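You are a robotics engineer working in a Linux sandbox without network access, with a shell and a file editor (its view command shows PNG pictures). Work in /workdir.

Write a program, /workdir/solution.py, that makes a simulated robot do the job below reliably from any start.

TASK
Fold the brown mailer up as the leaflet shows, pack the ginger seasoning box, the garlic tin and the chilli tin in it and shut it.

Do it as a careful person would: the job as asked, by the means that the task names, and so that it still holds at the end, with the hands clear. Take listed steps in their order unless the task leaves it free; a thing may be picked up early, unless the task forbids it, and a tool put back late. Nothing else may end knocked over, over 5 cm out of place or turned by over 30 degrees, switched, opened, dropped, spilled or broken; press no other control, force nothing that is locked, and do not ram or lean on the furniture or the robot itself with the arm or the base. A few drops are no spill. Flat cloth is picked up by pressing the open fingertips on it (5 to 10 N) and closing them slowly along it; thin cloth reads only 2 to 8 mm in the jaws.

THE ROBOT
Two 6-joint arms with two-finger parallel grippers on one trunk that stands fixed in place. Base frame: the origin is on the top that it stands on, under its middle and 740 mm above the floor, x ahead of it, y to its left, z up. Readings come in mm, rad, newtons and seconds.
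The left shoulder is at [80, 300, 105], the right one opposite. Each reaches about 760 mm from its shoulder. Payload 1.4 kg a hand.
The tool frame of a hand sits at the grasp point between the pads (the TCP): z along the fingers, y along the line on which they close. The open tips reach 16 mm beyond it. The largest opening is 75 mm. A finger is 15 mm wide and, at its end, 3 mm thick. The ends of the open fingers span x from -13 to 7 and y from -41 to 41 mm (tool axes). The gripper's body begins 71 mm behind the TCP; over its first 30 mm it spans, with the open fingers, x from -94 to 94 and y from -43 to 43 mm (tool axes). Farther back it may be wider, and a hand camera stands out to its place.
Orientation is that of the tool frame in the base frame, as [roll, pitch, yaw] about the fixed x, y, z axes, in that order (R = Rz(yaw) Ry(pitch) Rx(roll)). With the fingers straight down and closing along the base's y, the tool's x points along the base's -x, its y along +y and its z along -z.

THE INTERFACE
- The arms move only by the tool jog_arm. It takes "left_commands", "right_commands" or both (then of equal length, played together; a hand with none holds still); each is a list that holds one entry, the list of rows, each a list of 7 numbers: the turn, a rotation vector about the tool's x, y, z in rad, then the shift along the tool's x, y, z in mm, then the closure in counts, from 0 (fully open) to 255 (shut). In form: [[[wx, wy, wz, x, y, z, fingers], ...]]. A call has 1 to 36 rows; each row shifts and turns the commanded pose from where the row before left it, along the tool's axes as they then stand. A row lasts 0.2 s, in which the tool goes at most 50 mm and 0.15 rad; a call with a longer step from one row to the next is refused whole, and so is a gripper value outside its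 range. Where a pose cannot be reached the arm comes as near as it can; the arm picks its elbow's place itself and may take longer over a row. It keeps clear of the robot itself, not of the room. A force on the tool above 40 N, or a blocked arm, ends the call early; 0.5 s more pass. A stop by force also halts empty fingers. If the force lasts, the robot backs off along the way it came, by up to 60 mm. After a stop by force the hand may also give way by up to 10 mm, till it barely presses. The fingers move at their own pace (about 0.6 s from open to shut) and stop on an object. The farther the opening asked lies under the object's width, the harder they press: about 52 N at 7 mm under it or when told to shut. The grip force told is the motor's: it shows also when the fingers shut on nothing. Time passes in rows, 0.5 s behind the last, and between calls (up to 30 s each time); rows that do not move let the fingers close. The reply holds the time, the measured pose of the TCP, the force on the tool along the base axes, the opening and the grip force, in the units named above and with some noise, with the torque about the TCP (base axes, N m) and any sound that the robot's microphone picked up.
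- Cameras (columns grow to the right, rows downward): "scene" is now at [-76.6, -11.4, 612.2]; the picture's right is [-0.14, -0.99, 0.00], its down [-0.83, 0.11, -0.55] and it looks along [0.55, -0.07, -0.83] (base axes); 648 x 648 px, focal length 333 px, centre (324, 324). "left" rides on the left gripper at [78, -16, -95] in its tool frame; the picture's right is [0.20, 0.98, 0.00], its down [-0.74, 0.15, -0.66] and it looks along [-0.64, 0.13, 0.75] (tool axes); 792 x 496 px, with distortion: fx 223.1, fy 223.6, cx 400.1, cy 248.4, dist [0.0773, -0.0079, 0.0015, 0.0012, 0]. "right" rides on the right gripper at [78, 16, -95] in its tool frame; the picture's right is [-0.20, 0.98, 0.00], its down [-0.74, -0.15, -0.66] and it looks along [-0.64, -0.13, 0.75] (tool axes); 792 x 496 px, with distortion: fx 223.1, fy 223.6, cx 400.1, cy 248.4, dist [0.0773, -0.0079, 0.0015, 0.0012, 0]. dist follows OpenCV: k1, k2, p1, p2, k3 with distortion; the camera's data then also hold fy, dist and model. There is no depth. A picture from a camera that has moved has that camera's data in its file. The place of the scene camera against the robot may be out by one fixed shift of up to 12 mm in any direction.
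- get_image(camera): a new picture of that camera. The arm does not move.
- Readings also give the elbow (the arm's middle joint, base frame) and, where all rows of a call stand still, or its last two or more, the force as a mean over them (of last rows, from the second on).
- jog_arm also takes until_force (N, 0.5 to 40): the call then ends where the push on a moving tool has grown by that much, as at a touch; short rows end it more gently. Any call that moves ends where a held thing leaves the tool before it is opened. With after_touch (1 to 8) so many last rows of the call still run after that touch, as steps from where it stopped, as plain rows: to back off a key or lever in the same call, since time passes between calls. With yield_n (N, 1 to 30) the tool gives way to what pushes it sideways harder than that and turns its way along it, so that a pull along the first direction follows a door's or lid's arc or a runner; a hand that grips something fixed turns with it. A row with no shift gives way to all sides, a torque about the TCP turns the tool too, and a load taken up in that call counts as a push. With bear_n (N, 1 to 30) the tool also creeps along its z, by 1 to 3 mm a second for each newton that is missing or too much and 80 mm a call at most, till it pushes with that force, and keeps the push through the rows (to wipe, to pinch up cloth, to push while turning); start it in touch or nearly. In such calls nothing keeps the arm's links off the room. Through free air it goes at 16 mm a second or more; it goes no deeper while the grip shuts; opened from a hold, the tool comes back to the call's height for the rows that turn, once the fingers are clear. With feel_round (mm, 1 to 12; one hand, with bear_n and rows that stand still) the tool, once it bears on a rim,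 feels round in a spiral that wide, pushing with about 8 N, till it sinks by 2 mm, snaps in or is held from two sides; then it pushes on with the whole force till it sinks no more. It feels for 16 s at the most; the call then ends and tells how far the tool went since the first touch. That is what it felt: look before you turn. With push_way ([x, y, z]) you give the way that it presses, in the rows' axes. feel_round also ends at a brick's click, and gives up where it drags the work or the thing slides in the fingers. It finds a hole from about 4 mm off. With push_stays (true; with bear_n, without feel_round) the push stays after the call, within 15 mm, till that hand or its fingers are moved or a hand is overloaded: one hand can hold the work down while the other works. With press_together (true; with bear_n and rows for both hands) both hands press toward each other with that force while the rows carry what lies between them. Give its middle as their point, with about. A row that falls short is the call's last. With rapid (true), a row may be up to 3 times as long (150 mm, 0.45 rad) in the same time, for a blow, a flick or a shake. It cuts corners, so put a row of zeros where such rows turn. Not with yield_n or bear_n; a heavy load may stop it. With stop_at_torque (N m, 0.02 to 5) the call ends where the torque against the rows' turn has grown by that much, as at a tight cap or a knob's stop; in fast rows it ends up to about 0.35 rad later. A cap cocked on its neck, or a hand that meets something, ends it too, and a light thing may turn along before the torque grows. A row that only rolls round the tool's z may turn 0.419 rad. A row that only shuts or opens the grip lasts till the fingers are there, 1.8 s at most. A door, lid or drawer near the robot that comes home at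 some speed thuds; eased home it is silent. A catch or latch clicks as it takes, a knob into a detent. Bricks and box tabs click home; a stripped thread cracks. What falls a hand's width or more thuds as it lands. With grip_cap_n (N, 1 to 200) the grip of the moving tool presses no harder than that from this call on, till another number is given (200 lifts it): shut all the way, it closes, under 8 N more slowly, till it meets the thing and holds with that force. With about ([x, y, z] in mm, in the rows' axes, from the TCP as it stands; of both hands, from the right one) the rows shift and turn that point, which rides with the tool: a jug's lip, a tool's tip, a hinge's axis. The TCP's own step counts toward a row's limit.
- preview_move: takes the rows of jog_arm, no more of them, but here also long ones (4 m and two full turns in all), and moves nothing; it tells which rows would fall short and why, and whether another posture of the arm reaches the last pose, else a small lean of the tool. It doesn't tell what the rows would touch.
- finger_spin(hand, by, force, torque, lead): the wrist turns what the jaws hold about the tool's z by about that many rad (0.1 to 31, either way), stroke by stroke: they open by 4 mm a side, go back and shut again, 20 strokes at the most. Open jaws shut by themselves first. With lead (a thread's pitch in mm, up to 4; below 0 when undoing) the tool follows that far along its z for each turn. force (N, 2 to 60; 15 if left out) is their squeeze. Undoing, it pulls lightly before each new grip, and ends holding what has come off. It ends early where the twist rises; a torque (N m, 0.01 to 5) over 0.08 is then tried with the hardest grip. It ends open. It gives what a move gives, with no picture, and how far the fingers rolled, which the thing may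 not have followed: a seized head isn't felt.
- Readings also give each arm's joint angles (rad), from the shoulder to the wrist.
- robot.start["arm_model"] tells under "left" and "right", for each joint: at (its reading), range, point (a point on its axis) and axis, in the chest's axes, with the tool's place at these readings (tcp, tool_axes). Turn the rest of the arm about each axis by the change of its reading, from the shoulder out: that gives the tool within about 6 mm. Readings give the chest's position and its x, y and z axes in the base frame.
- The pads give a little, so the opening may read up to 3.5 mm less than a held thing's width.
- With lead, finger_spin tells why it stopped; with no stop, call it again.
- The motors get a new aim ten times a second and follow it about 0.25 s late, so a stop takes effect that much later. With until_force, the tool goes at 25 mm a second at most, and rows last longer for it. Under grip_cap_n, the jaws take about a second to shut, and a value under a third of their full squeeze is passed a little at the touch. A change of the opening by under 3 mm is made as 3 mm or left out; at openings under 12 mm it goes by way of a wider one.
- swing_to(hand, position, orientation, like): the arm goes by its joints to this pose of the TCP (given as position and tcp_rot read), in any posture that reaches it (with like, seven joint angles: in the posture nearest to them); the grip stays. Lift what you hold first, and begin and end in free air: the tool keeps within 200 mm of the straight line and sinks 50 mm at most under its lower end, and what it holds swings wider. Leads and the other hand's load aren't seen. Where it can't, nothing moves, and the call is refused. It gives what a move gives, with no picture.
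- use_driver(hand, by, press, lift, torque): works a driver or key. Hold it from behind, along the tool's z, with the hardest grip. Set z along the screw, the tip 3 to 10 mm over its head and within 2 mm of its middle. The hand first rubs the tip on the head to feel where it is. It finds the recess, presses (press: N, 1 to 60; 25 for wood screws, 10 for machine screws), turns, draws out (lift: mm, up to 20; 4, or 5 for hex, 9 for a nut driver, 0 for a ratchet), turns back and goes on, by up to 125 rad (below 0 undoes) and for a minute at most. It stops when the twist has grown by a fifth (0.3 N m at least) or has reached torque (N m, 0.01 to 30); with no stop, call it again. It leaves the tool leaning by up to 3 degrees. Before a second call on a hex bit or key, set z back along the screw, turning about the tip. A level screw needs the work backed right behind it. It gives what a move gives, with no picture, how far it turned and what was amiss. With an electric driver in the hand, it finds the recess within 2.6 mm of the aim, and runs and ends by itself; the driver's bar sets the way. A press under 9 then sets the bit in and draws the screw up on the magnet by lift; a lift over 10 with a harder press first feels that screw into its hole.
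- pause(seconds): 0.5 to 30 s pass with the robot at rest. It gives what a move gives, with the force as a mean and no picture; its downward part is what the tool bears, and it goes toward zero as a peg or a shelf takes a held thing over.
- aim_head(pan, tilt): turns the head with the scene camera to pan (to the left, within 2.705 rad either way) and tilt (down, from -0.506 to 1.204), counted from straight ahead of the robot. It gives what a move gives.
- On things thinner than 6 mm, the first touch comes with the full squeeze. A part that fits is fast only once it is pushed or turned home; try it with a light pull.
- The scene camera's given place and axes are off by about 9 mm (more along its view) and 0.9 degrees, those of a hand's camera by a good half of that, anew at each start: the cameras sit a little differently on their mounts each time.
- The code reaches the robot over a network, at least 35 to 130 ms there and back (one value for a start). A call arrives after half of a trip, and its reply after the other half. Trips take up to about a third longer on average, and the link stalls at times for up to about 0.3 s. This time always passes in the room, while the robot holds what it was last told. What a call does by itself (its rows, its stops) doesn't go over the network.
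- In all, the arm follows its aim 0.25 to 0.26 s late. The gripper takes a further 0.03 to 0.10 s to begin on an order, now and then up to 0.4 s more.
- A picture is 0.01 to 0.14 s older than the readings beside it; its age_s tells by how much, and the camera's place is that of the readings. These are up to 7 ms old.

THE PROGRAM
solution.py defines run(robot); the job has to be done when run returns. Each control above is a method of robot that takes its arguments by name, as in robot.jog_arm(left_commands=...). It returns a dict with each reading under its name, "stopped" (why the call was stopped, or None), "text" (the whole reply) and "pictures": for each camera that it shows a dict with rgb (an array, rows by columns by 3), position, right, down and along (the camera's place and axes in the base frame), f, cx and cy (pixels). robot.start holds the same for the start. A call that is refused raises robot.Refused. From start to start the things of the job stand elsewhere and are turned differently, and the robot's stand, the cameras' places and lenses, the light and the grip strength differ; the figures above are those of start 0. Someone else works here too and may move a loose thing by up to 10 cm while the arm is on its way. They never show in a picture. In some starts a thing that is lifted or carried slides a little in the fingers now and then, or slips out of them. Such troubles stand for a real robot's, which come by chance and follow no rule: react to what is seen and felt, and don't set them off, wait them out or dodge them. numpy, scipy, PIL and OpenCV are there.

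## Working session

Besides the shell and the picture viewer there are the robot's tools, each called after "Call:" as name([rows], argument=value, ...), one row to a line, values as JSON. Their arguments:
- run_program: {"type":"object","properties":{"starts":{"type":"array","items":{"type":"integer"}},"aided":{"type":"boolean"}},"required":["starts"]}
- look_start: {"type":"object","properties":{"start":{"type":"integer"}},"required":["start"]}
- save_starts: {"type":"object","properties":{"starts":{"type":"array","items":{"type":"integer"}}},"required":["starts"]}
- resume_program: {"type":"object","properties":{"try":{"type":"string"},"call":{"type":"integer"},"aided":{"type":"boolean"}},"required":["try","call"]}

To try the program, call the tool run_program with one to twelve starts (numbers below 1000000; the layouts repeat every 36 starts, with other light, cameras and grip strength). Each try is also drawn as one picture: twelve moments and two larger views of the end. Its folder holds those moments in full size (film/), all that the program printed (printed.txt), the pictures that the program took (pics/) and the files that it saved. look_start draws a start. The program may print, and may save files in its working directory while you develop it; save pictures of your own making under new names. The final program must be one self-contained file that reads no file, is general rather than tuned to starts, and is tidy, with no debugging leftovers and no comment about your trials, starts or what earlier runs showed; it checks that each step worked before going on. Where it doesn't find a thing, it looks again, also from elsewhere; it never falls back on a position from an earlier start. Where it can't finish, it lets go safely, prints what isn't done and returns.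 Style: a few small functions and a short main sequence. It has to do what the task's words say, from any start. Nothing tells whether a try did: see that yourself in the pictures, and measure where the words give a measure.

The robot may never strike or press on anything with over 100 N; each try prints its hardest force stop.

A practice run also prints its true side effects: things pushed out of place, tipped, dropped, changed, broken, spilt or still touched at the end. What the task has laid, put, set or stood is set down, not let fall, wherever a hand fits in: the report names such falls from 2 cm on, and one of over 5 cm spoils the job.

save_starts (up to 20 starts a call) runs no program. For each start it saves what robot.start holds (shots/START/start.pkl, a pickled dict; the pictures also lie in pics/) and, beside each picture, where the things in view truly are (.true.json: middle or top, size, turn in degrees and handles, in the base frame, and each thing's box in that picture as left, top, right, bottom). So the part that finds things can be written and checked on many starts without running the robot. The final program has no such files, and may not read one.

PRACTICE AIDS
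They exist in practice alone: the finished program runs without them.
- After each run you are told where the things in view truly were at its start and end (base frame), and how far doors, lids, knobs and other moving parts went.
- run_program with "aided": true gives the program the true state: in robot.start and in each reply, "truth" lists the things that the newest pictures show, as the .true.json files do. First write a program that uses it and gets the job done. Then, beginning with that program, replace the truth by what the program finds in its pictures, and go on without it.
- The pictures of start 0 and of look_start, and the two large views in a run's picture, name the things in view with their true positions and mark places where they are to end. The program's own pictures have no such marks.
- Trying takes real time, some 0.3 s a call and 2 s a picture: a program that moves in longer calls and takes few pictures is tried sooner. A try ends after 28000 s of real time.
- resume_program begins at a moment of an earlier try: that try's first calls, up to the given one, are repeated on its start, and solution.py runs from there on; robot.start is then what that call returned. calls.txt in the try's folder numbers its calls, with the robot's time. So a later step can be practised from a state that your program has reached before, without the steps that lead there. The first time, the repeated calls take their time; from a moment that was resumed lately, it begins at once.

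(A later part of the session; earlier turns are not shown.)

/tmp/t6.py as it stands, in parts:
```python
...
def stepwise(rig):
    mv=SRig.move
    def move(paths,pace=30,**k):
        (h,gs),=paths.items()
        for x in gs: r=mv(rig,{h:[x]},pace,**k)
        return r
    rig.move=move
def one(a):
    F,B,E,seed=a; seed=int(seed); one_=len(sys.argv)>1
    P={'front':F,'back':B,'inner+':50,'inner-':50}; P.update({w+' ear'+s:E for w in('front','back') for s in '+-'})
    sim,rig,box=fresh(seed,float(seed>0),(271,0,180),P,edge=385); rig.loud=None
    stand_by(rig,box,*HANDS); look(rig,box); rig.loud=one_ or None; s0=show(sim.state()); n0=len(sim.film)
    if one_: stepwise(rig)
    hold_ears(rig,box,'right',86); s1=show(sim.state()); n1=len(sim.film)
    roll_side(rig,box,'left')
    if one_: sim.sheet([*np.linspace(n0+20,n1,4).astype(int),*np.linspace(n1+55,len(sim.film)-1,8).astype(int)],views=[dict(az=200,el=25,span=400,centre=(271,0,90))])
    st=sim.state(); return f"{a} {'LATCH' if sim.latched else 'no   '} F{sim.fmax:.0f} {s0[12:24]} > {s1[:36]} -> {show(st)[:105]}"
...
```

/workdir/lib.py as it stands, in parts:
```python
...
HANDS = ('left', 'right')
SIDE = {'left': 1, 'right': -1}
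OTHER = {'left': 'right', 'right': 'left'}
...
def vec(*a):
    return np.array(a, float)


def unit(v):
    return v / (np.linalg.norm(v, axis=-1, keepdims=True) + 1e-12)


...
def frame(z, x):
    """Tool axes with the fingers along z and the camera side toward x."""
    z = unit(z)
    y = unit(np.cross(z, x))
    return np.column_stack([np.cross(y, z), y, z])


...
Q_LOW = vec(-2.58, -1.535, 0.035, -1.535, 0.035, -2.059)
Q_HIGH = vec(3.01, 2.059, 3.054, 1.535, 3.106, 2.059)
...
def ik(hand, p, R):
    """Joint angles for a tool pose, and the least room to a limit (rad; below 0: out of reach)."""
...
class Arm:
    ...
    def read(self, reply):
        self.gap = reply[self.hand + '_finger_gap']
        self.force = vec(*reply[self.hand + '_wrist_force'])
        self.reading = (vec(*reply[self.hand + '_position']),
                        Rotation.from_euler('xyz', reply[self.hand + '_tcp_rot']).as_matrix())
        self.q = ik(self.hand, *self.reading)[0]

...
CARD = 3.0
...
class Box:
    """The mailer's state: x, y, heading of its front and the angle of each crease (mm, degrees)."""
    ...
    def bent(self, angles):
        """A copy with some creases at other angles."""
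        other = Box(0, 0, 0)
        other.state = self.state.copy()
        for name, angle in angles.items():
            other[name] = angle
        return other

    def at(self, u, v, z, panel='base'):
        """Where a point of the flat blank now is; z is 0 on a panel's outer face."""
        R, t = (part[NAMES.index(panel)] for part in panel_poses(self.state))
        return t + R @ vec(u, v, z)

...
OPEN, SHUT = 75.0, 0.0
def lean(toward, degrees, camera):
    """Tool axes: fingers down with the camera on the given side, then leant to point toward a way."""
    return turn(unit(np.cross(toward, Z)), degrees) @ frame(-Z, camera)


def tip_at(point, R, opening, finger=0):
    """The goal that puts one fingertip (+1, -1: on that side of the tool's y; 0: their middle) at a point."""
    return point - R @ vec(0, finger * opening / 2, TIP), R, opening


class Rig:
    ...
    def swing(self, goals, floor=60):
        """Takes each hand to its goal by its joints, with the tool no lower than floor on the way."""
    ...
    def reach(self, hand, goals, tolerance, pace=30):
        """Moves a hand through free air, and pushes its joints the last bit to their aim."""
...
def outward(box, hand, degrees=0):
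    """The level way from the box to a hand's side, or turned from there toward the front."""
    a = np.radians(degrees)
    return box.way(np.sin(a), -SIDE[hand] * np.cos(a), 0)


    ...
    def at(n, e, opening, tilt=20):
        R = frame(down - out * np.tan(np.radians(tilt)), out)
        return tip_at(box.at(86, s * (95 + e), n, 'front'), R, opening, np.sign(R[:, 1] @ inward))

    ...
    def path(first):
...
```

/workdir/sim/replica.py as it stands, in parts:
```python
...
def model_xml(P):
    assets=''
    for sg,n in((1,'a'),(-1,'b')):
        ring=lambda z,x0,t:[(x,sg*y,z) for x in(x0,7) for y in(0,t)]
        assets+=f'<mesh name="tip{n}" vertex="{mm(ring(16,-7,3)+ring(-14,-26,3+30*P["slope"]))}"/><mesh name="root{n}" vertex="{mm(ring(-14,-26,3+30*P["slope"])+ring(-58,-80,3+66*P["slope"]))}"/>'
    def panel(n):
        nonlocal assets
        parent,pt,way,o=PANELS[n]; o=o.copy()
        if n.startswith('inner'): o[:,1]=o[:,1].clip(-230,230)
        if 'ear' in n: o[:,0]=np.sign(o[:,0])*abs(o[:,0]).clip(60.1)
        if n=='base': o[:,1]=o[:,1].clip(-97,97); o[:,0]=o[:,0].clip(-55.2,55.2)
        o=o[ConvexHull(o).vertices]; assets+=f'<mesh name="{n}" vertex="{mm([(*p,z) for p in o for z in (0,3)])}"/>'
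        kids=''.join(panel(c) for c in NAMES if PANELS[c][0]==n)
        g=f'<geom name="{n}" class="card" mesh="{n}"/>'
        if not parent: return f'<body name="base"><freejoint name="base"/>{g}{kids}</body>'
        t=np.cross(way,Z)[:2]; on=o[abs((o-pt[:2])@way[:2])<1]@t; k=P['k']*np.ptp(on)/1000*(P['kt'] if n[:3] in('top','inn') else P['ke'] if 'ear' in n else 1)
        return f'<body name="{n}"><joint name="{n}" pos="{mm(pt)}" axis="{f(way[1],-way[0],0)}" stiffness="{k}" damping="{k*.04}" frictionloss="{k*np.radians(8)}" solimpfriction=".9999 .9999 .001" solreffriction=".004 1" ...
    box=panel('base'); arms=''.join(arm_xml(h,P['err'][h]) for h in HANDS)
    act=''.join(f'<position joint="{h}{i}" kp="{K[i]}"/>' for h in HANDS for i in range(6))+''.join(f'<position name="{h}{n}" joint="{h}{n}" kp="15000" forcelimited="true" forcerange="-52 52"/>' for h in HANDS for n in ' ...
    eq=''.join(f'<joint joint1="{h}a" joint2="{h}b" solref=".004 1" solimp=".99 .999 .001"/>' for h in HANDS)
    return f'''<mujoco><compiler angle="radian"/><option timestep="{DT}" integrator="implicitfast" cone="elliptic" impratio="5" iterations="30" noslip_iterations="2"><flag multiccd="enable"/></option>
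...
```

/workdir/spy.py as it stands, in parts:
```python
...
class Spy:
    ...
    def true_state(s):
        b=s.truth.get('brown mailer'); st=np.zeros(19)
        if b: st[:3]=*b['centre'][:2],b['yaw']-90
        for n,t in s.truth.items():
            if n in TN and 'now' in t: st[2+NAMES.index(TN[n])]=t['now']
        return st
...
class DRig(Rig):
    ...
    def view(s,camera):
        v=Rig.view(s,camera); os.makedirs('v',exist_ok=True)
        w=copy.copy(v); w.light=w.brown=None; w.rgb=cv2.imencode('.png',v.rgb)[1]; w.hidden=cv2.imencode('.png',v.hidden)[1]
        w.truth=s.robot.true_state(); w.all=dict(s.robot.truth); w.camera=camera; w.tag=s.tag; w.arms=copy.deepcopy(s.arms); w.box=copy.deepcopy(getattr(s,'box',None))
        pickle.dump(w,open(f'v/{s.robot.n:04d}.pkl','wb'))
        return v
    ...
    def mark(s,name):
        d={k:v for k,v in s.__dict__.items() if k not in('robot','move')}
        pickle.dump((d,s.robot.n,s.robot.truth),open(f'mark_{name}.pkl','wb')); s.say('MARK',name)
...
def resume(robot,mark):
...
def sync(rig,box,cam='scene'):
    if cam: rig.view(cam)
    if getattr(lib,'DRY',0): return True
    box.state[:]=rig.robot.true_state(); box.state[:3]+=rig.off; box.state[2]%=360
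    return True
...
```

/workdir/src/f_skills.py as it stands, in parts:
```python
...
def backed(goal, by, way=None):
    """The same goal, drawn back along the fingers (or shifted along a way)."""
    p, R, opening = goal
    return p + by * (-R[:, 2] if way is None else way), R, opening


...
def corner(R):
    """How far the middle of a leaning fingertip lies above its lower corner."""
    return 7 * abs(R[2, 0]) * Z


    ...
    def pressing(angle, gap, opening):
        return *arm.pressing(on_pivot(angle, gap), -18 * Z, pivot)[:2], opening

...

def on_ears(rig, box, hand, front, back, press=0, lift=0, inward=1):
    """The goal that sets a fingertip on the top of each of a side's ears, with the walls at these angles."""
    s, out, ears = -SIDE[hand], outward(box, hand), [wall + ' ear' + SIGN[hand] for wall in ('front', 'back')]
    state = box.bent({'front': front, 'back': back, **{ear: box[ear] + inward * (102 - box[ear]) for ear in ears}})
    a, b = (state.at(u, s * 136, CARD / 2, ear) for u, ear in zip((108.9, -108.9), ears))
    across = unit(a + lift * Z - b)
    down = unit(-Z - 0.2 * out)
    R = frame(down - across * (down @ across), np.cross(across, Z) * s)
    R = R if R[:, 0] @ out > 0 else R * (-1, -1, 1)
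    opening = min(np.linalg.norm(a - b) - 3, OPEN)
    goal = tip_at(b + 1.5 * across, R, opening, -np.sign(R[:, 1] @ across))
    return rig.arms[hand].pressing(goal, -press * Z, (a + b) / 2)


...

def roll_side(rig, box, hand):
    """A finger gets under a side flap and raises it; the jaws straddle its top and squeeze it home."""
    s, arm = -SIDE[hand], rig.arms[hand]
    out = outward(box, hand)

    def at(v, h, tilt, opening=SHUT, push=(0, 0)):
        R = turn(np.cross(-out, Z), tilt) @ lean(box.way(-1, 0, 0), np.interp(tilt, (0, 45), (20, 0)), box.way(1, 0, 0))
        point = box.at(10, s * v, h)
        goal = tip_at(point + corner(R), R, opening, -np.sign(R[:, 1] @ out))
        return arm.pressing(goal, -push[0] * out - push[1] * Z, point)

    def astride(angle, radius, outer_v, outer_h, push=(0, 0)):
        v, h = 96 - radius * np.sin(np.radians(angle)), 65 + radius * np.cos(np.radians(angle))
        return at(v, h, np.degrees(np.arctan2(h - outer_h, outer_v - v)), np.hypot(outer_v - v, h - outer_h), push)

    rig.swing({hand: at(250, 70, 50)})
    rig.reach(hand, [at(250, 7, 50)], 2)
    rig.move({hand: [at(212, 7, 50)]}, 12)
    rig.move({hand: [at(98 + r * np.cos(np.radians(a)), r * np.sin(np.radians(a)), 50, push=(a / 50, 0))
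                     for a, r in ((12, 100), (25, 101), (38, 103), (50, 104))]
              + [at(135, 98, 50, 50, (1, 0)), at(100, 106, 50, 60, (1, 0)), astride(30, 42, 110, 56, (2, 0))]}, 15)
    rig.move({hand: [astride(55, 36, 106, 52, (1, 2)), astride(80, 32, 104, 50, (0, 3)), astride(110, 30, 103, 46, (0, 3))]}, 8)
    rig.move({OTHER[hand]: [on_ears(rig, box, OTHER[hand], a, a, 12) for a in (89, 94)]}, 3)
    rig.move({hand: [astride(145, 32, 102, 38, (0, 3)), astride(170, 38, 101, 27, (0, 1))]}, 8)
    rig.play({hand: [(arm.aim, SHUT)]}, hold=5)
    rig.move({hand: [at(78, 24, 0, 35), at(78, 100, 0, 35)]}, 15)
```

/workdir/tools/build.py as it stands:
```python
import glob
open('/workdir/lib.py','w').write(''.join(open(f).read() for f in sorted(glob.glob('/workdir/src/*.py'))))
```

```bash
cd /workdir; cat runs/029_start20/log.txt | cut -c1-230 | head -42; ls runs/029_start20/v
```

```text
#217 fe R(189,-138,77) e(1,1,0) F(0,1,2) g0  | T(271,1,2)184 fr=67 ba=55 be+?68 in+=10 fe-=69 be-=69 in-=11
#218 fe R(189,-138,18) e(1,1,1) F(1,0,0) g0  | T(271,1,2)184 fr=67 ba=55 be+?68 in+=10 fe-=69 be-=69 in-=11
#219 fe R(208,-137,25) e(1,0,-1) F(-2,-2,-2) g14  | T(271,1,2)184 fr=74 ba=55 fe+=3 be+=68 in+=10 fe-=69 be-=69 in-?11
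#220 fe R(214,-133,26) e(-3,-6,-4) F(-3,-4,-2) g38  | T(271,1,2)184 fr=85 ba=55 fe+=23 be+=68 in+=10 fe-=69 be-=69 in-?11
#221 fe R(219,-115,28) e(-1,-13,-4) F(-2,-5,-2) g47  | T(271,1,2)184 fr=85 ba=55 fe+=85 be+=68 in+=10 fe-=69 be-=69 in-?11
#222 fe R(222,-79,32) e(3,-2,0) F(0,-3,1) g41  | T(271,1,2)184 fr=70 ba=55 fe+=134 be+=68 in+=10 fe-=69 be-=69 in-?11
#223 fe R(220,-72,32) e(1,-4,-1) F(-1,-4,-2) g23  | T(271,1,2)184 fr=69 ba=55 fe+=151 be+=68 in+=10 fe-=69 be-=69 in-?11
#224 fe R(227,-71,34) e(-2,0,-3) F(-2,-1,1) g32  | T(271,1,2)184 fr=72 ba=55 fe+=142 be+=68 in+=10 fe-=69 be-=69 in-?11
#225 fe R(234,-87,39) e(3,11,2) F(2,6,0) g51  | T(272,-1,2)185 fr=66 ba=55 fe+=111 be+=68 in+=10 fe-=69 be-=69 in-?11
#226 fe R(230,-128,36) e(3,3,2) F(1,1,0) g58  | T(272,-1,2)185 fr=64 ba=55 fe+=62 be+=68 in+=10 fe-=69 be-=69 in-?11
#227 fe R(231,-128,105) e(4,3,1) F(0,0,0) g58  | T(272,-1,2)185 fr=63 ba=55 fe+=61 be+=68 in+?10 fe-=69 be-=69 in-=11
#232 t=481 MARK ears | T(272,-1,2)185 fr?63 ba?55 fe+=62 be+=68 in+=10 fe-=69 be-=69 in-=11
#233 he R(303,-112,130) e(3,1,1) F(-2,-2,-1) g75  | T(272,-1,2)185 fr=63 ba=55 fe+=62 be+=68 in+=10 fe-?69 be-?69 in-=11
#234 he R(302,-111,75) e(2,2,1) F(0,0,1) g75  | T(272,-1,2)185 fr=63 ba=55 fe+=62 be+=68 in+=10 fe-?69 be-?69 in-=11
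#236 he R(300,-111,73) e(0,2,-2) F(2,2,0) g75  | T(272,-1,2)185 fr=63 ba=55 fe+=62 be+=68 in+=10 fe-?69 be-?69 in-=11
#237 he R(301,-111,73) e(1,1,-1) F(0,-1,-1) g75  | T(272,-1,2)185 fr=63 ba=55 fe+=62 be+=68 in+=10 fe-?69 be-?69 in-=11
#238 he R(302,-112,74) e(1,1,0) F(1,1,0) g75  | T(272,-1,2)185 fr=63 ba=55 fe+=62 be+=68 in+=10 fe-?69 be-?69 in-=11
#239 he R(299,-114,69) e(-1,-1,0) F(2,1,0) g75  | T(272,-1,2)185 fr=63 ba=55 fe+=62 be+=68 in+=10 fe-?69 be-?69 in-=11
#240 he R(301,-114,68) e(-1,-2,2) F(0,0,0) g75  | T(272,-1,2)185 fr=63 ba=55 fe+=62 be+=68 in+=10 fe-?69 be-?69 in-=11
#242 he R(283,-118,67) e(0,-4,2) F(0,0,-1) g75  | T(272,-1,2)185 fr=63 ba=61 fe+=62 be+=66 in+=10 fe-?69 be-?69 in-=11
#244 he R(280,-122,61) e(0,-6,3) F(2,0,3) g75  | T(272,-1,2)185 fr=63 ba=65 fe+=62 be+=62 in+=10 fe-?69 be-?69 in-=11
#245 he R(276,-115,60) e(-2,-7,2) F(-2,-2,2) g63  | T(272,0,2)185 fr=63 ba=70 fe+=62 be+=67 in+=10 fe-?69 be-?69 in-=11
#247 he R(283,-104,57) e(3,-5,3) F(0,-2,3) g48  | T(271,2,2)184 fr=73 ba=68 fe+=69 be+=67 in+=10 fe-?69 be-?69 in-=11
#248 he R(280,-95,52) e(1,-5,2) F(-1,-2,0) g37  | T(271,2,2)184 fr=70 ba=68 fe+=71 be+=67 in+=10 fe-?69 be-?69 in-=11
#251 t=499 MARK held | T(271,2,2)184 fr=70 ba=68 fe+=71 be+=67 in+=10 fe-?69 be-?69 in-=11
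#252 roll L(244,244,70) e(5,-1,0) F(0,1,1) g0  | T(271,2,2)184 fr=70 ba=68 fe+=71 be+=67 in+=10 fe-?69 be-?69 in-=11
#253 roll L(245,243,8) e(6,-2,1) F(0,1,1) g0  | T(271,2,2)184 fr=70 ba=68 fe+=71 be+=67 in+=10 fe-?69 be-?69 in-=11
#254 roll L(242,243,7) e(3,-2,0) F(1,0,-1) g0  | T(271,2,2)184 fr=70 ba=68 fe+=71 be+=67 in+=10 fe-?69 be-?69 in-=11
#255 roll L(241,245,7) e(2,-1,0) F(1,1,-2) g0  | T(271,2,2)184 fr=70 ba=68 fe+=71 be+=67 in+=10 fe-?69 be-?69 in-=11
#256 roll L(240,244,7) e(1,-1,0) F(0,0,0) g0  | T(271,2,2)184 fr=70 ba=68 fe+=71 be+=67 in+=10 fe-?69 be-?69 in-=11
#257 roll L(239,209,6) e(-3,2,-1) F(1,1,0) g0  | T(276,-18,2)185 fr=70 ba=67 fe+=71 be+=67 in+=10 fe-?69 be-?69 in-=11
#258 roll L(242,195,19) e(-2,3,-2) F(0,1,0) g0  | T(278,-30,2)186 fr=70 ba=66 fe+=71 be+=67 in+?10 fe-?69 be-?69 in-=13
#259 roll L(244,188,42) e(-1,3,-1) F(0,0,-1) g0  | T(278,-30,2)186 fr=70 ba=66 fe+=71 be+=67 in+?10 fe-?69 be-?69 in-=13
#260 roll L(244,178,62) e(-1,4,-2) F(0,0,-1) g0  | T(278,-30,2)186 fr=70 ba=66 fe+=71 be+=67 in+?10 fe-=69 be-?69 in-=13
#261 roll L(245,164,79) e(-2,4,-2) F(0,0,-1) g0  | T(278,-30,2)186 fr=70 ba=66 fe+=71 be+=67 in+?10 fe-=69 be-?69 in-=13
#262 roll L(246,151,78) e(-2,5,-2) F(1,1,0) g50  | T(278,-30,2)186 fr=70 ba=66 fe+=71 be+=67 in+?10 fe-=69 be-=69 in-=13
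#263 roll L(250,120,82) e(-2,5,-2) F(1,1,1) g60  | T(278,-30,2)186 fr=70 ba=66 fe+=71 be+=67 in+?10 fe-=69 be-=69 in-=13
#264 roll L(255,93,78) e(0,5,-2) F(0,0,1) g57  | T(278,-30,2)186 fr=70 ba=66 fe+=71 be+=67 in+?10 fe-=69 be-=69 in-=13
#265 roll L(258,91,65) e(2,7,-2) F(-1,1,-1) g51  | T(278,-30,2)186 fr=70 ba=66 fe+=71 be+=67 in+?10 fe-=69 be-=69 in-=13
#266 roll L(257,95,56) e(3,9,-1) F(-2,1,0) g45  | T(278,-30,2)186 fr=70 ba=66 fe+=71 be+=67 in+?10 fe-=69 be-=69 in-=13
#268 roll L(257,96,50) e(4,9,1) F(0,2,-1) g36  | T(278,-30,2)186 fr=70 ba=66 fe+=71 be+=67 in+?10 fe-=69 be-=69 in-=13
#269 roll R(279,-95,49) e(1,-4,2) F(0,1,1) g31  | T(278,-30,2)186 fr=70 ba=66 fe+=71 be+=67 in+?10 fe-=69 be-=69 in-=13
0211.pkl
0216.pkl
0232.pkl
0235.pkl
0241.pkl
0243.pkl
0246.pkl
0249.pkl
0250.pkl
0251.pkl
0267.pkl
0270.pkl
0273.pkl
0277.pkl
0279.pkl
```

```bash
cd /workdir; python3 tools/v.py -c 250 250 430 400 -k 3 -n 3 -o t 29_20:232,235,241,243,246,249; cp out/a.png out/b.png; python3 tools/v.py -k 1 -n 2 -o n 29_20:250,251
```

```text
(no output)
```

View /workdir/out/b.png

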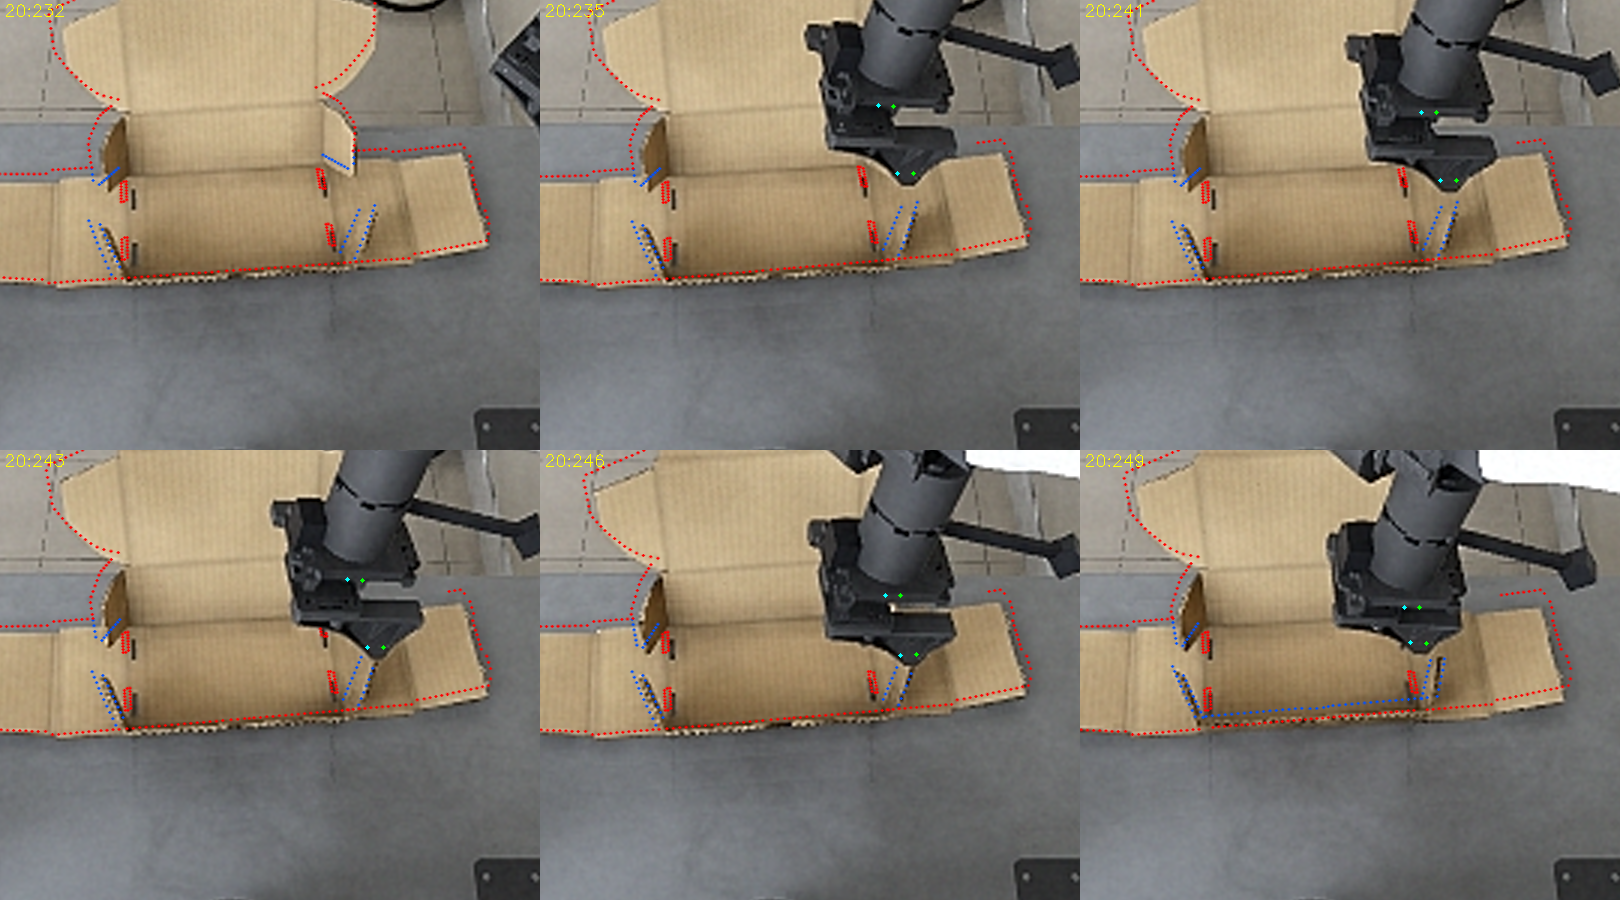

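View /workdir/out/a.png

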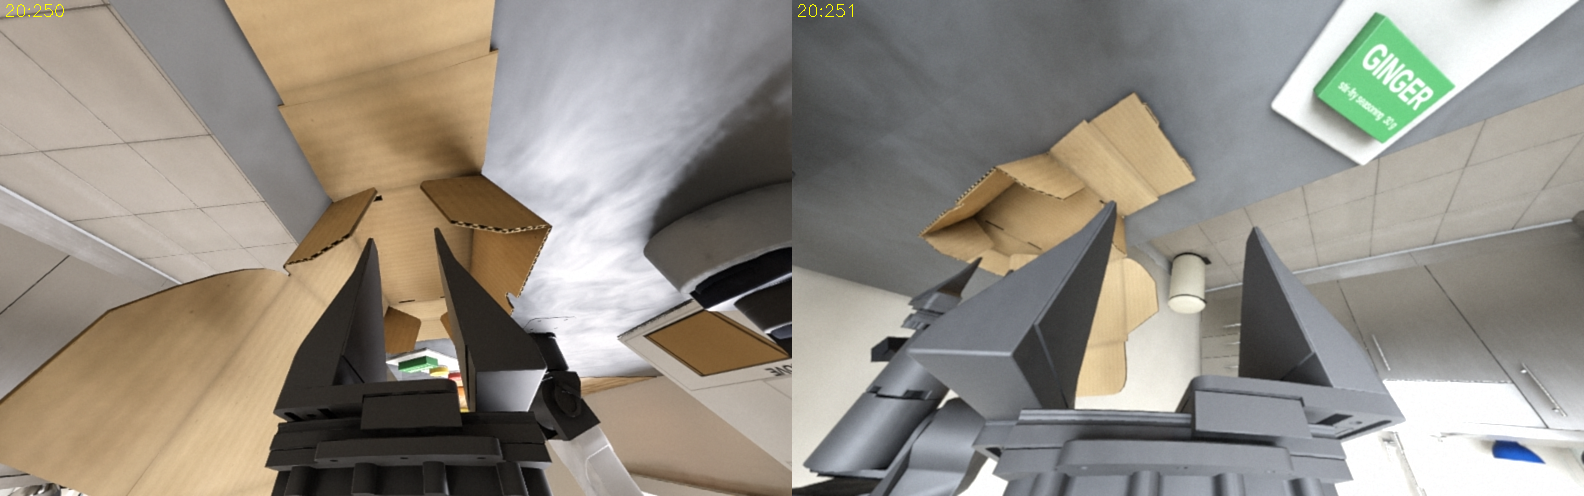

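```bash
cd /workdir
cat > /tmp/k1.py <<'E'
import sys; sys.path.insert(0,'/workdir')
from lib import *
for hand in HANDS:
  for x,y in ((245,0),(295,0),(345,0),(245,-110),(345,-110)):
    box=Box(x,y,180); out=outward(box,hand); o=''
    for cam,t in ((-1,35),(-1,45),(-1,55),(-1,65),(1,60),(1,68)):
        R=lean(-out,t,out*cam); p=tip_at(box.at(0,-SIDE[hand]*80,55),R,50)[0]; q,room=ik(hand,p,R)
        o+=f' {"bd" if cam<0 else "cd"}{t}:{room:.2f}j{int(np.minimum(q-Q_LOW,Q_HIGH-q).argmin())+1}'
    print(hand,x,y,o)
E
python3 /tmp/k1.py; python3 tools/v.py -c 250 200 620 496 -k 3 -n 1 -o t 29_20:250
```

```text
left 245 0  bd35:0.01j6 bd45:0.06j6 bd55:0.08j6 bd65:0.05j6 cd60:0.46j3 cd68:0.36j3
left 295 0  bd35:0.10j6 bd45:0.14j6 bd55:0.16j6 bd65:0.14j6 cd60:0.58j5 cd68:0.44j5
left 345 0  bd35:0.16j6 bd45:0.20j6 bd55:0.22j6 bd65:0.20j6 cd60:0.56j5 cd68:0.41j5
left 245 -110  bd35:-0.41j6 bd45:-0.43j6 bd55:-0.48j6 bd65:-0.59j6 cd60:0.59j3 cd68:0.46j3
left 345 -110  bd35:-0.19j6 bd45:-0.21j6 bd55:-0.27j6 bd65:-0.39j6 cd60:0.74j5 cd68:0.63j5
right 245 0  bd35:0.01j6 bd45:0.06j6 bd55:0.08j6 bd65:0.05j6 cd60:0.46j3 cd68:0.36j3
right 295 0  bd35:0.10j6 bd45:0.14j6 bd55:0.16j6 bd65:0.14j6 cd60:0.58j5 cd68:0.44j5
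right 345 0  bd35:0.16j6 bd45:0.20j6 bd55:0.22j6 bd65:0.20j6 cd60:0.56j5 cd68:0.41j5
right 245 -110  bd35:0.55j4 bd45:0.56j4 bd55:0.54j4 bd65:0.49j4 cd60:0.22j6 cd68:-0.06j6
right 345 -110  bd35:0.59j4 bd45:0.59j4 bd55:0.57j4 bd65:0.47j5 cd60:0.31j6 cd68:0.11j6
```

View /workdir/out/a.png

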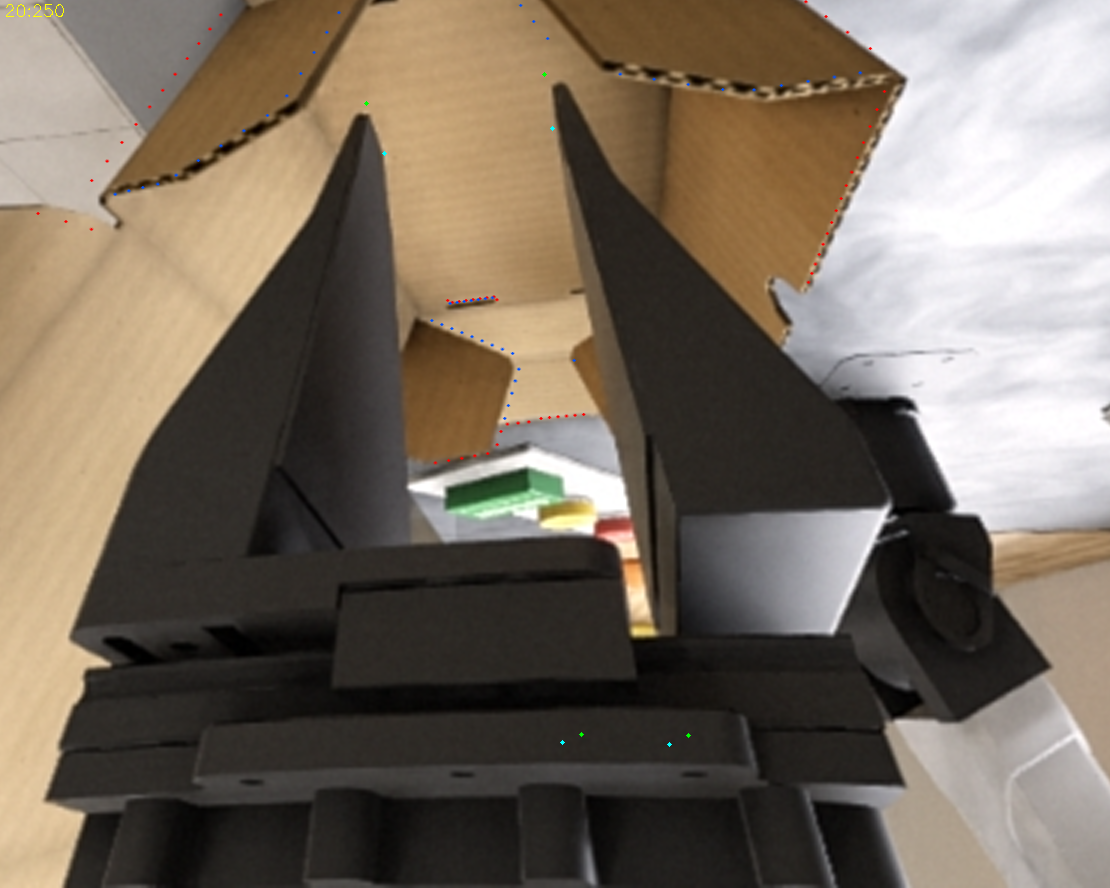

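```bash
cd /workdir; python3 - <<'E'
s=open('src/f_skills.py').read()
a=s.index('def on_ears'); b=s.index('def roll_side')
s=s[:a]+'''def ear_tops(box, along):
    """A point on the slanting top of each right ear; along is 0 at its high end and 1 at the far corner."""
    u, v = vec(116.3, 123) + along * vec(-14.3, 25.2)
    return box.at(u, v, CARD / 2, 'front ear+'), box.at(-u, v, CARD / 2, 'back ear+')


def on_ears(rig, box, share, angle, press=0):
    """The goal that lays the right fingers across the right ears, this share of the way to a wall angle."""
    along = next((k for k in np.linspace(0.4, 0.9, 11)
                  if np.linalg.norm(np.subtract(*ear_tops(box, k))) < OPEN + 16), 0.9)
    aims = {'front': angle, 'back': angle, 'front ear+': 105, 'back ear+': 105}
    a, b = ear_tops(box.bent({name: box[name] + share * (aim - box[name]) for name, aim in aims.items()}), along)
    across, out = unit(a - b), outward(box, 'right')
    z = lean(-out, 50, out)[:, 2]
    R = frame(z - across * (z @ across), -out)
    R = frame(R[:, 2], np.cross(across, R[:, 2]) * np.sign(across @ R[:, 1]))
    goal = (a + b) / 2 - R @ vec(-17, 0, -2), R, np.clip(np.linalg.norm(a - b) - 16, 0, OPEN)
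    return rig.arms['right'].pressing(goal, -press * Z, (a + b) / 2)


def hold_ears(rig, box, angle):
    """The right fingers bear on both right ears and close, which draws the walls up and holds the box."""
    first = on_ears(rig, box, 0, angle)
    rig.swing({'right': backed(first, 60, Z)}, 130)
    rig.reach('right', [backed(first, 8, Z)], 2)
    rig.move({'right': [first] + [on_ears(rig, box, share, angle, 10) for share in np.linspace(0, 1, 4)]}, 4)


'''+s[b:]
s=s.replace("[on_ears(rig, box, OTHER[hand], a, a, 12) for a in (89, 94)]","[on_ears(rig, box, 1, a, 12) for a in (90, 94)]")
open('src/f_skills.py','w').write(s)
r=open('sim/replica.py').read()
r=r.replace('''ring=lambda z,x0,t:[(x,sg*y,z) for x in(x0,7) for y in(0,t)]''','''ring=lambda z,x0,t:[(x,sg*y,z) for x in(x0,7 if z<10 else 4) for y in(0,t)]''').replace('ring(16,-7,3)','ring(16,-2,3)')
open('sim/replica.py','w').write(r)
E
python3 tools/build.py; sed -i "s/hold_ears(rig,box,'right',86)/hold_ears(rig,box,86)/" /tmp/t6.py; python3 /tmp/t6.py | cut -c1-200
cat > solution.py <<'E'
import sys; sys.path.insert(0,'/workdir')
from spy import *
@guarded
def run(robot):
    rig=resume(robot,f'/workdir/runs/029_start20/mark_ears.pkl'); box=rig.box; sync(rig,box)
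    rig.tag='he'; rig.loud=True; stepwise(rig,(2,3,6)); hold_ears(rig,box,86); rig.view('right'); rig.view('left'); rig.mark('held')
    if not getattr(lib,'DRY',0) and rig.robot.true_state()[3]<76: return
    rig.tag='roll'; stepwise(rig,(11,13,15,17)); roll_side(rig,box,'left'); sync(rig,box); rig.mark('rolled')
E
python3 tools/dry.py 20
```

```text
dry time 47multiprocessing.pool.RemoteTraceback: 
"""
Traceback (most recent call last):
  File "/tmp/t6.py", line 17, in one
    hold_ears(rig,box,86); s1=show(sim.state()); n1=len(sim.film)
    ~~~~~~~~~^^^^^^^^^^^^
  File "/workdir/lib.py", line 868, in hold_ears
    rig.move({'right': [first] + [on_ears(rig, box, share, angle, 10) for share in np.linspace(0, 1, 4)]}, 4)
    ~~~~~~~~^^^^^^^^^^^^^^^^^^^^^^^^^^^^^^^^^^^^^^^^^^^^^^^^^^^^^^^^^^^^^^^^^^^^^^^^^^^^^^^^^^^^^^^^^^^^^^^^^
  File "/workdir/lib.py", line 565, in move
    raise Failed(f'the {hand} arm cannot reach {np.round(p + shift * s)}')
lib.Failed: the right arm cannot reach [268. -80.  49.]
"""

The above exception was the direct cause of the following exception:

Traceback (most recent call last):
  File "/tmp/t6.py", line 23, in <module>
    for r in Pool().map(one,[(F,B,155,s) for F,B in((135,135),(132,115)) for s in range(5)]): print(r)
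             ~~~~~~~~~~^^^^^^^^^^^^^^^^^^^^^^^^^^^^^^^^^^^^^^^^^^^^^^^^^^^^^^^^^^^^^^^^^^^^^
lib.Failed: the right arm cannot reach [268. -80.  49.]
```

```bash
cd /workdir; sed -i "s/(271,0,180)/(271,-25,180)/" /tmp/t6.py; python3 /tmp/t6.py 2>&1 | cut -c1-200
```

```text
(135, 135, 155, 0) LATCH F16 ) fr=69 ba=6 > (272,-20,180) fr=82 ba=82 li=-3 fe+= -> (276,-17,180) fr=85 ba=87 li=-3 fe+=94 be+=96 in+=18 fe-=90 be-=90 ou-=89 to-=89 in-=91
(135, 135, 155, 1) LATCH F18 ) fr=69 ba=6 > (272,-16,180) fr=87 ba=83 li=-3 fe+= -> (274,-16,179) fr=90 ba=87 fe+=93 be+=97 in+=17 fe-=90 be-=90 ou-=89 to-=89 in-=91 wi-=18
(135, 135, 155, 2) LATCH F17 ) fr=69 ba=6 > (271,-23,180) fr=82 ba=81 li=-3 fe+= -> (275,-17,181) fr=85 ba=85 fe+=95 be+=93 in+=17 fe-=90 be-=90 ou-=89 to-=88 in-=90
(135, 135, 155, 3) LATCH F18 ) fr=69 ba=6 > (271,-19,180) fr=79 ba=83 li=-3 fe+= -> (274,-16,180) fr=84 ba=88 li=-3 fe+=89 be+=95 in+=18 fe-=90 be-=90 ou-=89 to-=88 in-=90
(135, 135, 155, 4) LATCH F17 ) fr=69 ba=6 > (271,-23,180) fr=85 ba=79 li=-3 fe+= -> (272,-18,181) fr=88 ba=83 li=5 fe+=99 be+=97 in+=17 fe-=90 be-=90 ou-=89 to-=85 in-=90
(132, 115, 155, 0) no    F32 ) fr=67 ba=5 > (271,-16,181) fr=68 ba=84 li=-4 fe+= -> (274,-6,178) fr=67 ba=45 fe+=73 be+=83 ou+=4 in+=17 fe-=83 be-=83 ou-=54 to-=20 in-=64 wi-=18
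(132, 115, 155, 1) no    F35 ) fr=67 ba=5 > (272,-13,181) fr=69 ba=84 li=-6 fe+= -> (275,-1,179) fr=69 ba=91 li=-9 fe+=75 be+=87 ou+=16 in+=17 fe-=89 be-=90 ou-=88 to-=28 in-=89
(132, 115, 155, 2) no    F38 ) fr=67 ba=5 > (271,-20,181) fr=66 ba=84 li=-5 fe+= -> (272,1,179) fr=64 ba=73 li=6 fe+=69 be+=74 ou+=11 in+=18 fe-=89 be-=89 ou-=89 to-=31 in-=100 wi-=41
(132, 115, 155, 3) no    F36 ) fr=67 ba=5 > (270,-16,181) fr=66 ba=86 li=-5 fe+= -> (275,3,177) fr=65 ba=74 li=-6 fe+=71 be+=83 ou+=15 in+=17 fe-=89 be-=89 ou-=88 to-=30 in-=95 wi-=20
(132, 115, 155, 4) LATCH F19 ) fr=67 ba=5 > (271,-21,180) fr=79 ba=79 li=-3 fe+= -> (270,-18,182) fr=85 ba=84 li=8 fe+=97 be+=98 in+=17 fe-=90 be-=90 ou-=89 to-=85 in-=90
```

Call:
resume_program(try="029_start20", call=232, aided=true)

```text
start 20: the program ran to its end; ended at 500 s after 15 calls; force stops 0; side effects: none; picture: runs/030_start20/film.png
truly, at the start (base frame, mm): brown mailer middle [246.0, 115.0, 2.0], turned 105.0 degrees; ginger seasoning box middle [297.0, 403.0, 17.0], turned 33.0 degrees; brown mailer inside top [243.0, 114.0, 3.0], turned 105.0 degrees; garlic tin middle [248.0, 478.0, 17.0], turned 33.0 degrees; chilli tin middle [199.0, 553.0, 17.0], turned 33.0 degrees; brown mailer right front ear middle [300.0, 253.0, 2.0], turned to -0.0 degrees (shut 90.0, open 0.0); brown mailer front wall middle [331.0, 137.0, 2.0], turned to 0.0 degrees (shut 90.0, open 0.0); brown mailer right outer wall middle [213.0, 241.0, 2.0], turned to -0.0 degrees (shut 90.0, open 0.0); brown mailer right wall top middle [204.0, 274.0, 2.0], turned to 0.0 degrees (shut 90.0, open 0.0); brown mailer right inner wall middle [196.0, 307.0, 2.0], turned to 0.0 degrees (shut 90.0, open 0.0);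 white prep board middle [248.0, 478.0, 4.0], turned 33.0 degrees; brown mailer left inner wall middle [297.0, -78.0, 2.0], turned to 0.0 degrees (shut 90.0, open 0.0); brown mailer left wall top middle [288.0, -44.0, 2.0], turned to 0.0 degrees (shut 90.0, open 0.0); brown mailer left front ear middle [361.0, 21.0, 2.0], turned to -0.0 degrees (shut 90.0, open 0.0); brown mailer right back ear middle [132.0, 209.0, 2.0], turned to 0.0 degrees (shut 90.0, open 0.0); brown mailer left outer wall middle [280.0, -11.0, 2.0], turned to -0.0 degrees (shut 90.0, open 0.0)
truly, at the end (base frame, mm): brown mailer middle [290.0, 16.0, 2.0], turned -93.0 degrees; ginger seasoning box middle [300.0, 404.0, 17.0], turned 34.0 degrees; brown mailer inside top [294.0, 16.0, 3.0], turned -93.0 degrees; garlic tin middle [250.0, 479.0, 17.0], turned 34.0 degrees; chilli tin middle [200.0, 554.0, 17.0], turned 34.0 degrees; brown mailer right front ear middle [236.0, -89.0, 38.0], turned to 61.4 degrees (shut 90.0, open 0.0); brown mailer right outer wall middle [284.0, -114.0, 2.0], turned to 0.2 degrees (shut 90.0, open 0.0); brown mailer right back ear middle [332.0, -94.0, 37.0], turned to 58.5 degrees (shut 90.0, open 0.0); brown mailer right wall top middle [282.0, -149.0, 2.0], turned to -0.4 degrees (shut 90.0, open 0.0); brown mailer right inner wall middle [281.0, -182.0, 7.0], turned to 10.3 degrees (shut 90.0, open 0.0); brown mailer front wall middle [220.0, 19.0, 30.0], turned to 65.4 degrees (shut 90.0, open 0.0); brown mailer back wall middle [357.0, 13.0, 31.0], turned to 69.0 degrees (shut 90.0, open 0.0); brown mailer right lid wing middle [384.0, -99.0, 112.0], turned to -0.5 degrees (shut 90.0, open 0.0); brown mailer lid middle [389.0, 12.0, 111.0], turned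 to -0.5 degrees (shut 90.0, open 0.0); brown mailer left inner wall middle [298.0, 214.0, 8.0], turned to 11.1 degrees (shut 90.0, open 0.0); brown mailer left front ear middle [246.0, 122.0, 39.0], turned to 68.9 degrees (shut 90.0, open 0.0)
truly, parts that move: brown mailer right front ear turns from 90 (shut) to 0 (open) degrees: -0 at the start, -1.2 to 151.4 on the way, 61.4 at the end; brown mailer front wall turns from 90 (shut) to 0 (open) degrees: 0 at the start, 0 to 84.9 on the way, 65.4 at the end; brown mailer right outer wall turns from 90 (shut) to 0 (open) degrees: -0 at the start, -0 to 0.2 on the way, 0.2 at the end; brown mailer right wall top turns from 90 (shut) to 0 (open) degrees: 0 at the start, -0.4 to 0 on the way, -0.4 at the end; brown mailer right inner wall turns from 90 (shut) to 0 (open) degrees: 0 at the start, 0 to 10.3 on the way, 10.3 at the end; brown mailer left inner wall turns from 90 (shut) to 0 (open) degrees: 0 at the start, 0 to 11.1 on the way, 11.1 at the end; brown mailer left wall top turns from 90 (shut) to 0 (open) degrees: 0 at the start, -0.1 to 0 on the way, -0.1 at the end; brown mailer left front ear turns from 90 (shut) to 0 (open) degrees: -0 at the start, -0 to 69 on the way, 68.9 at the end
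```

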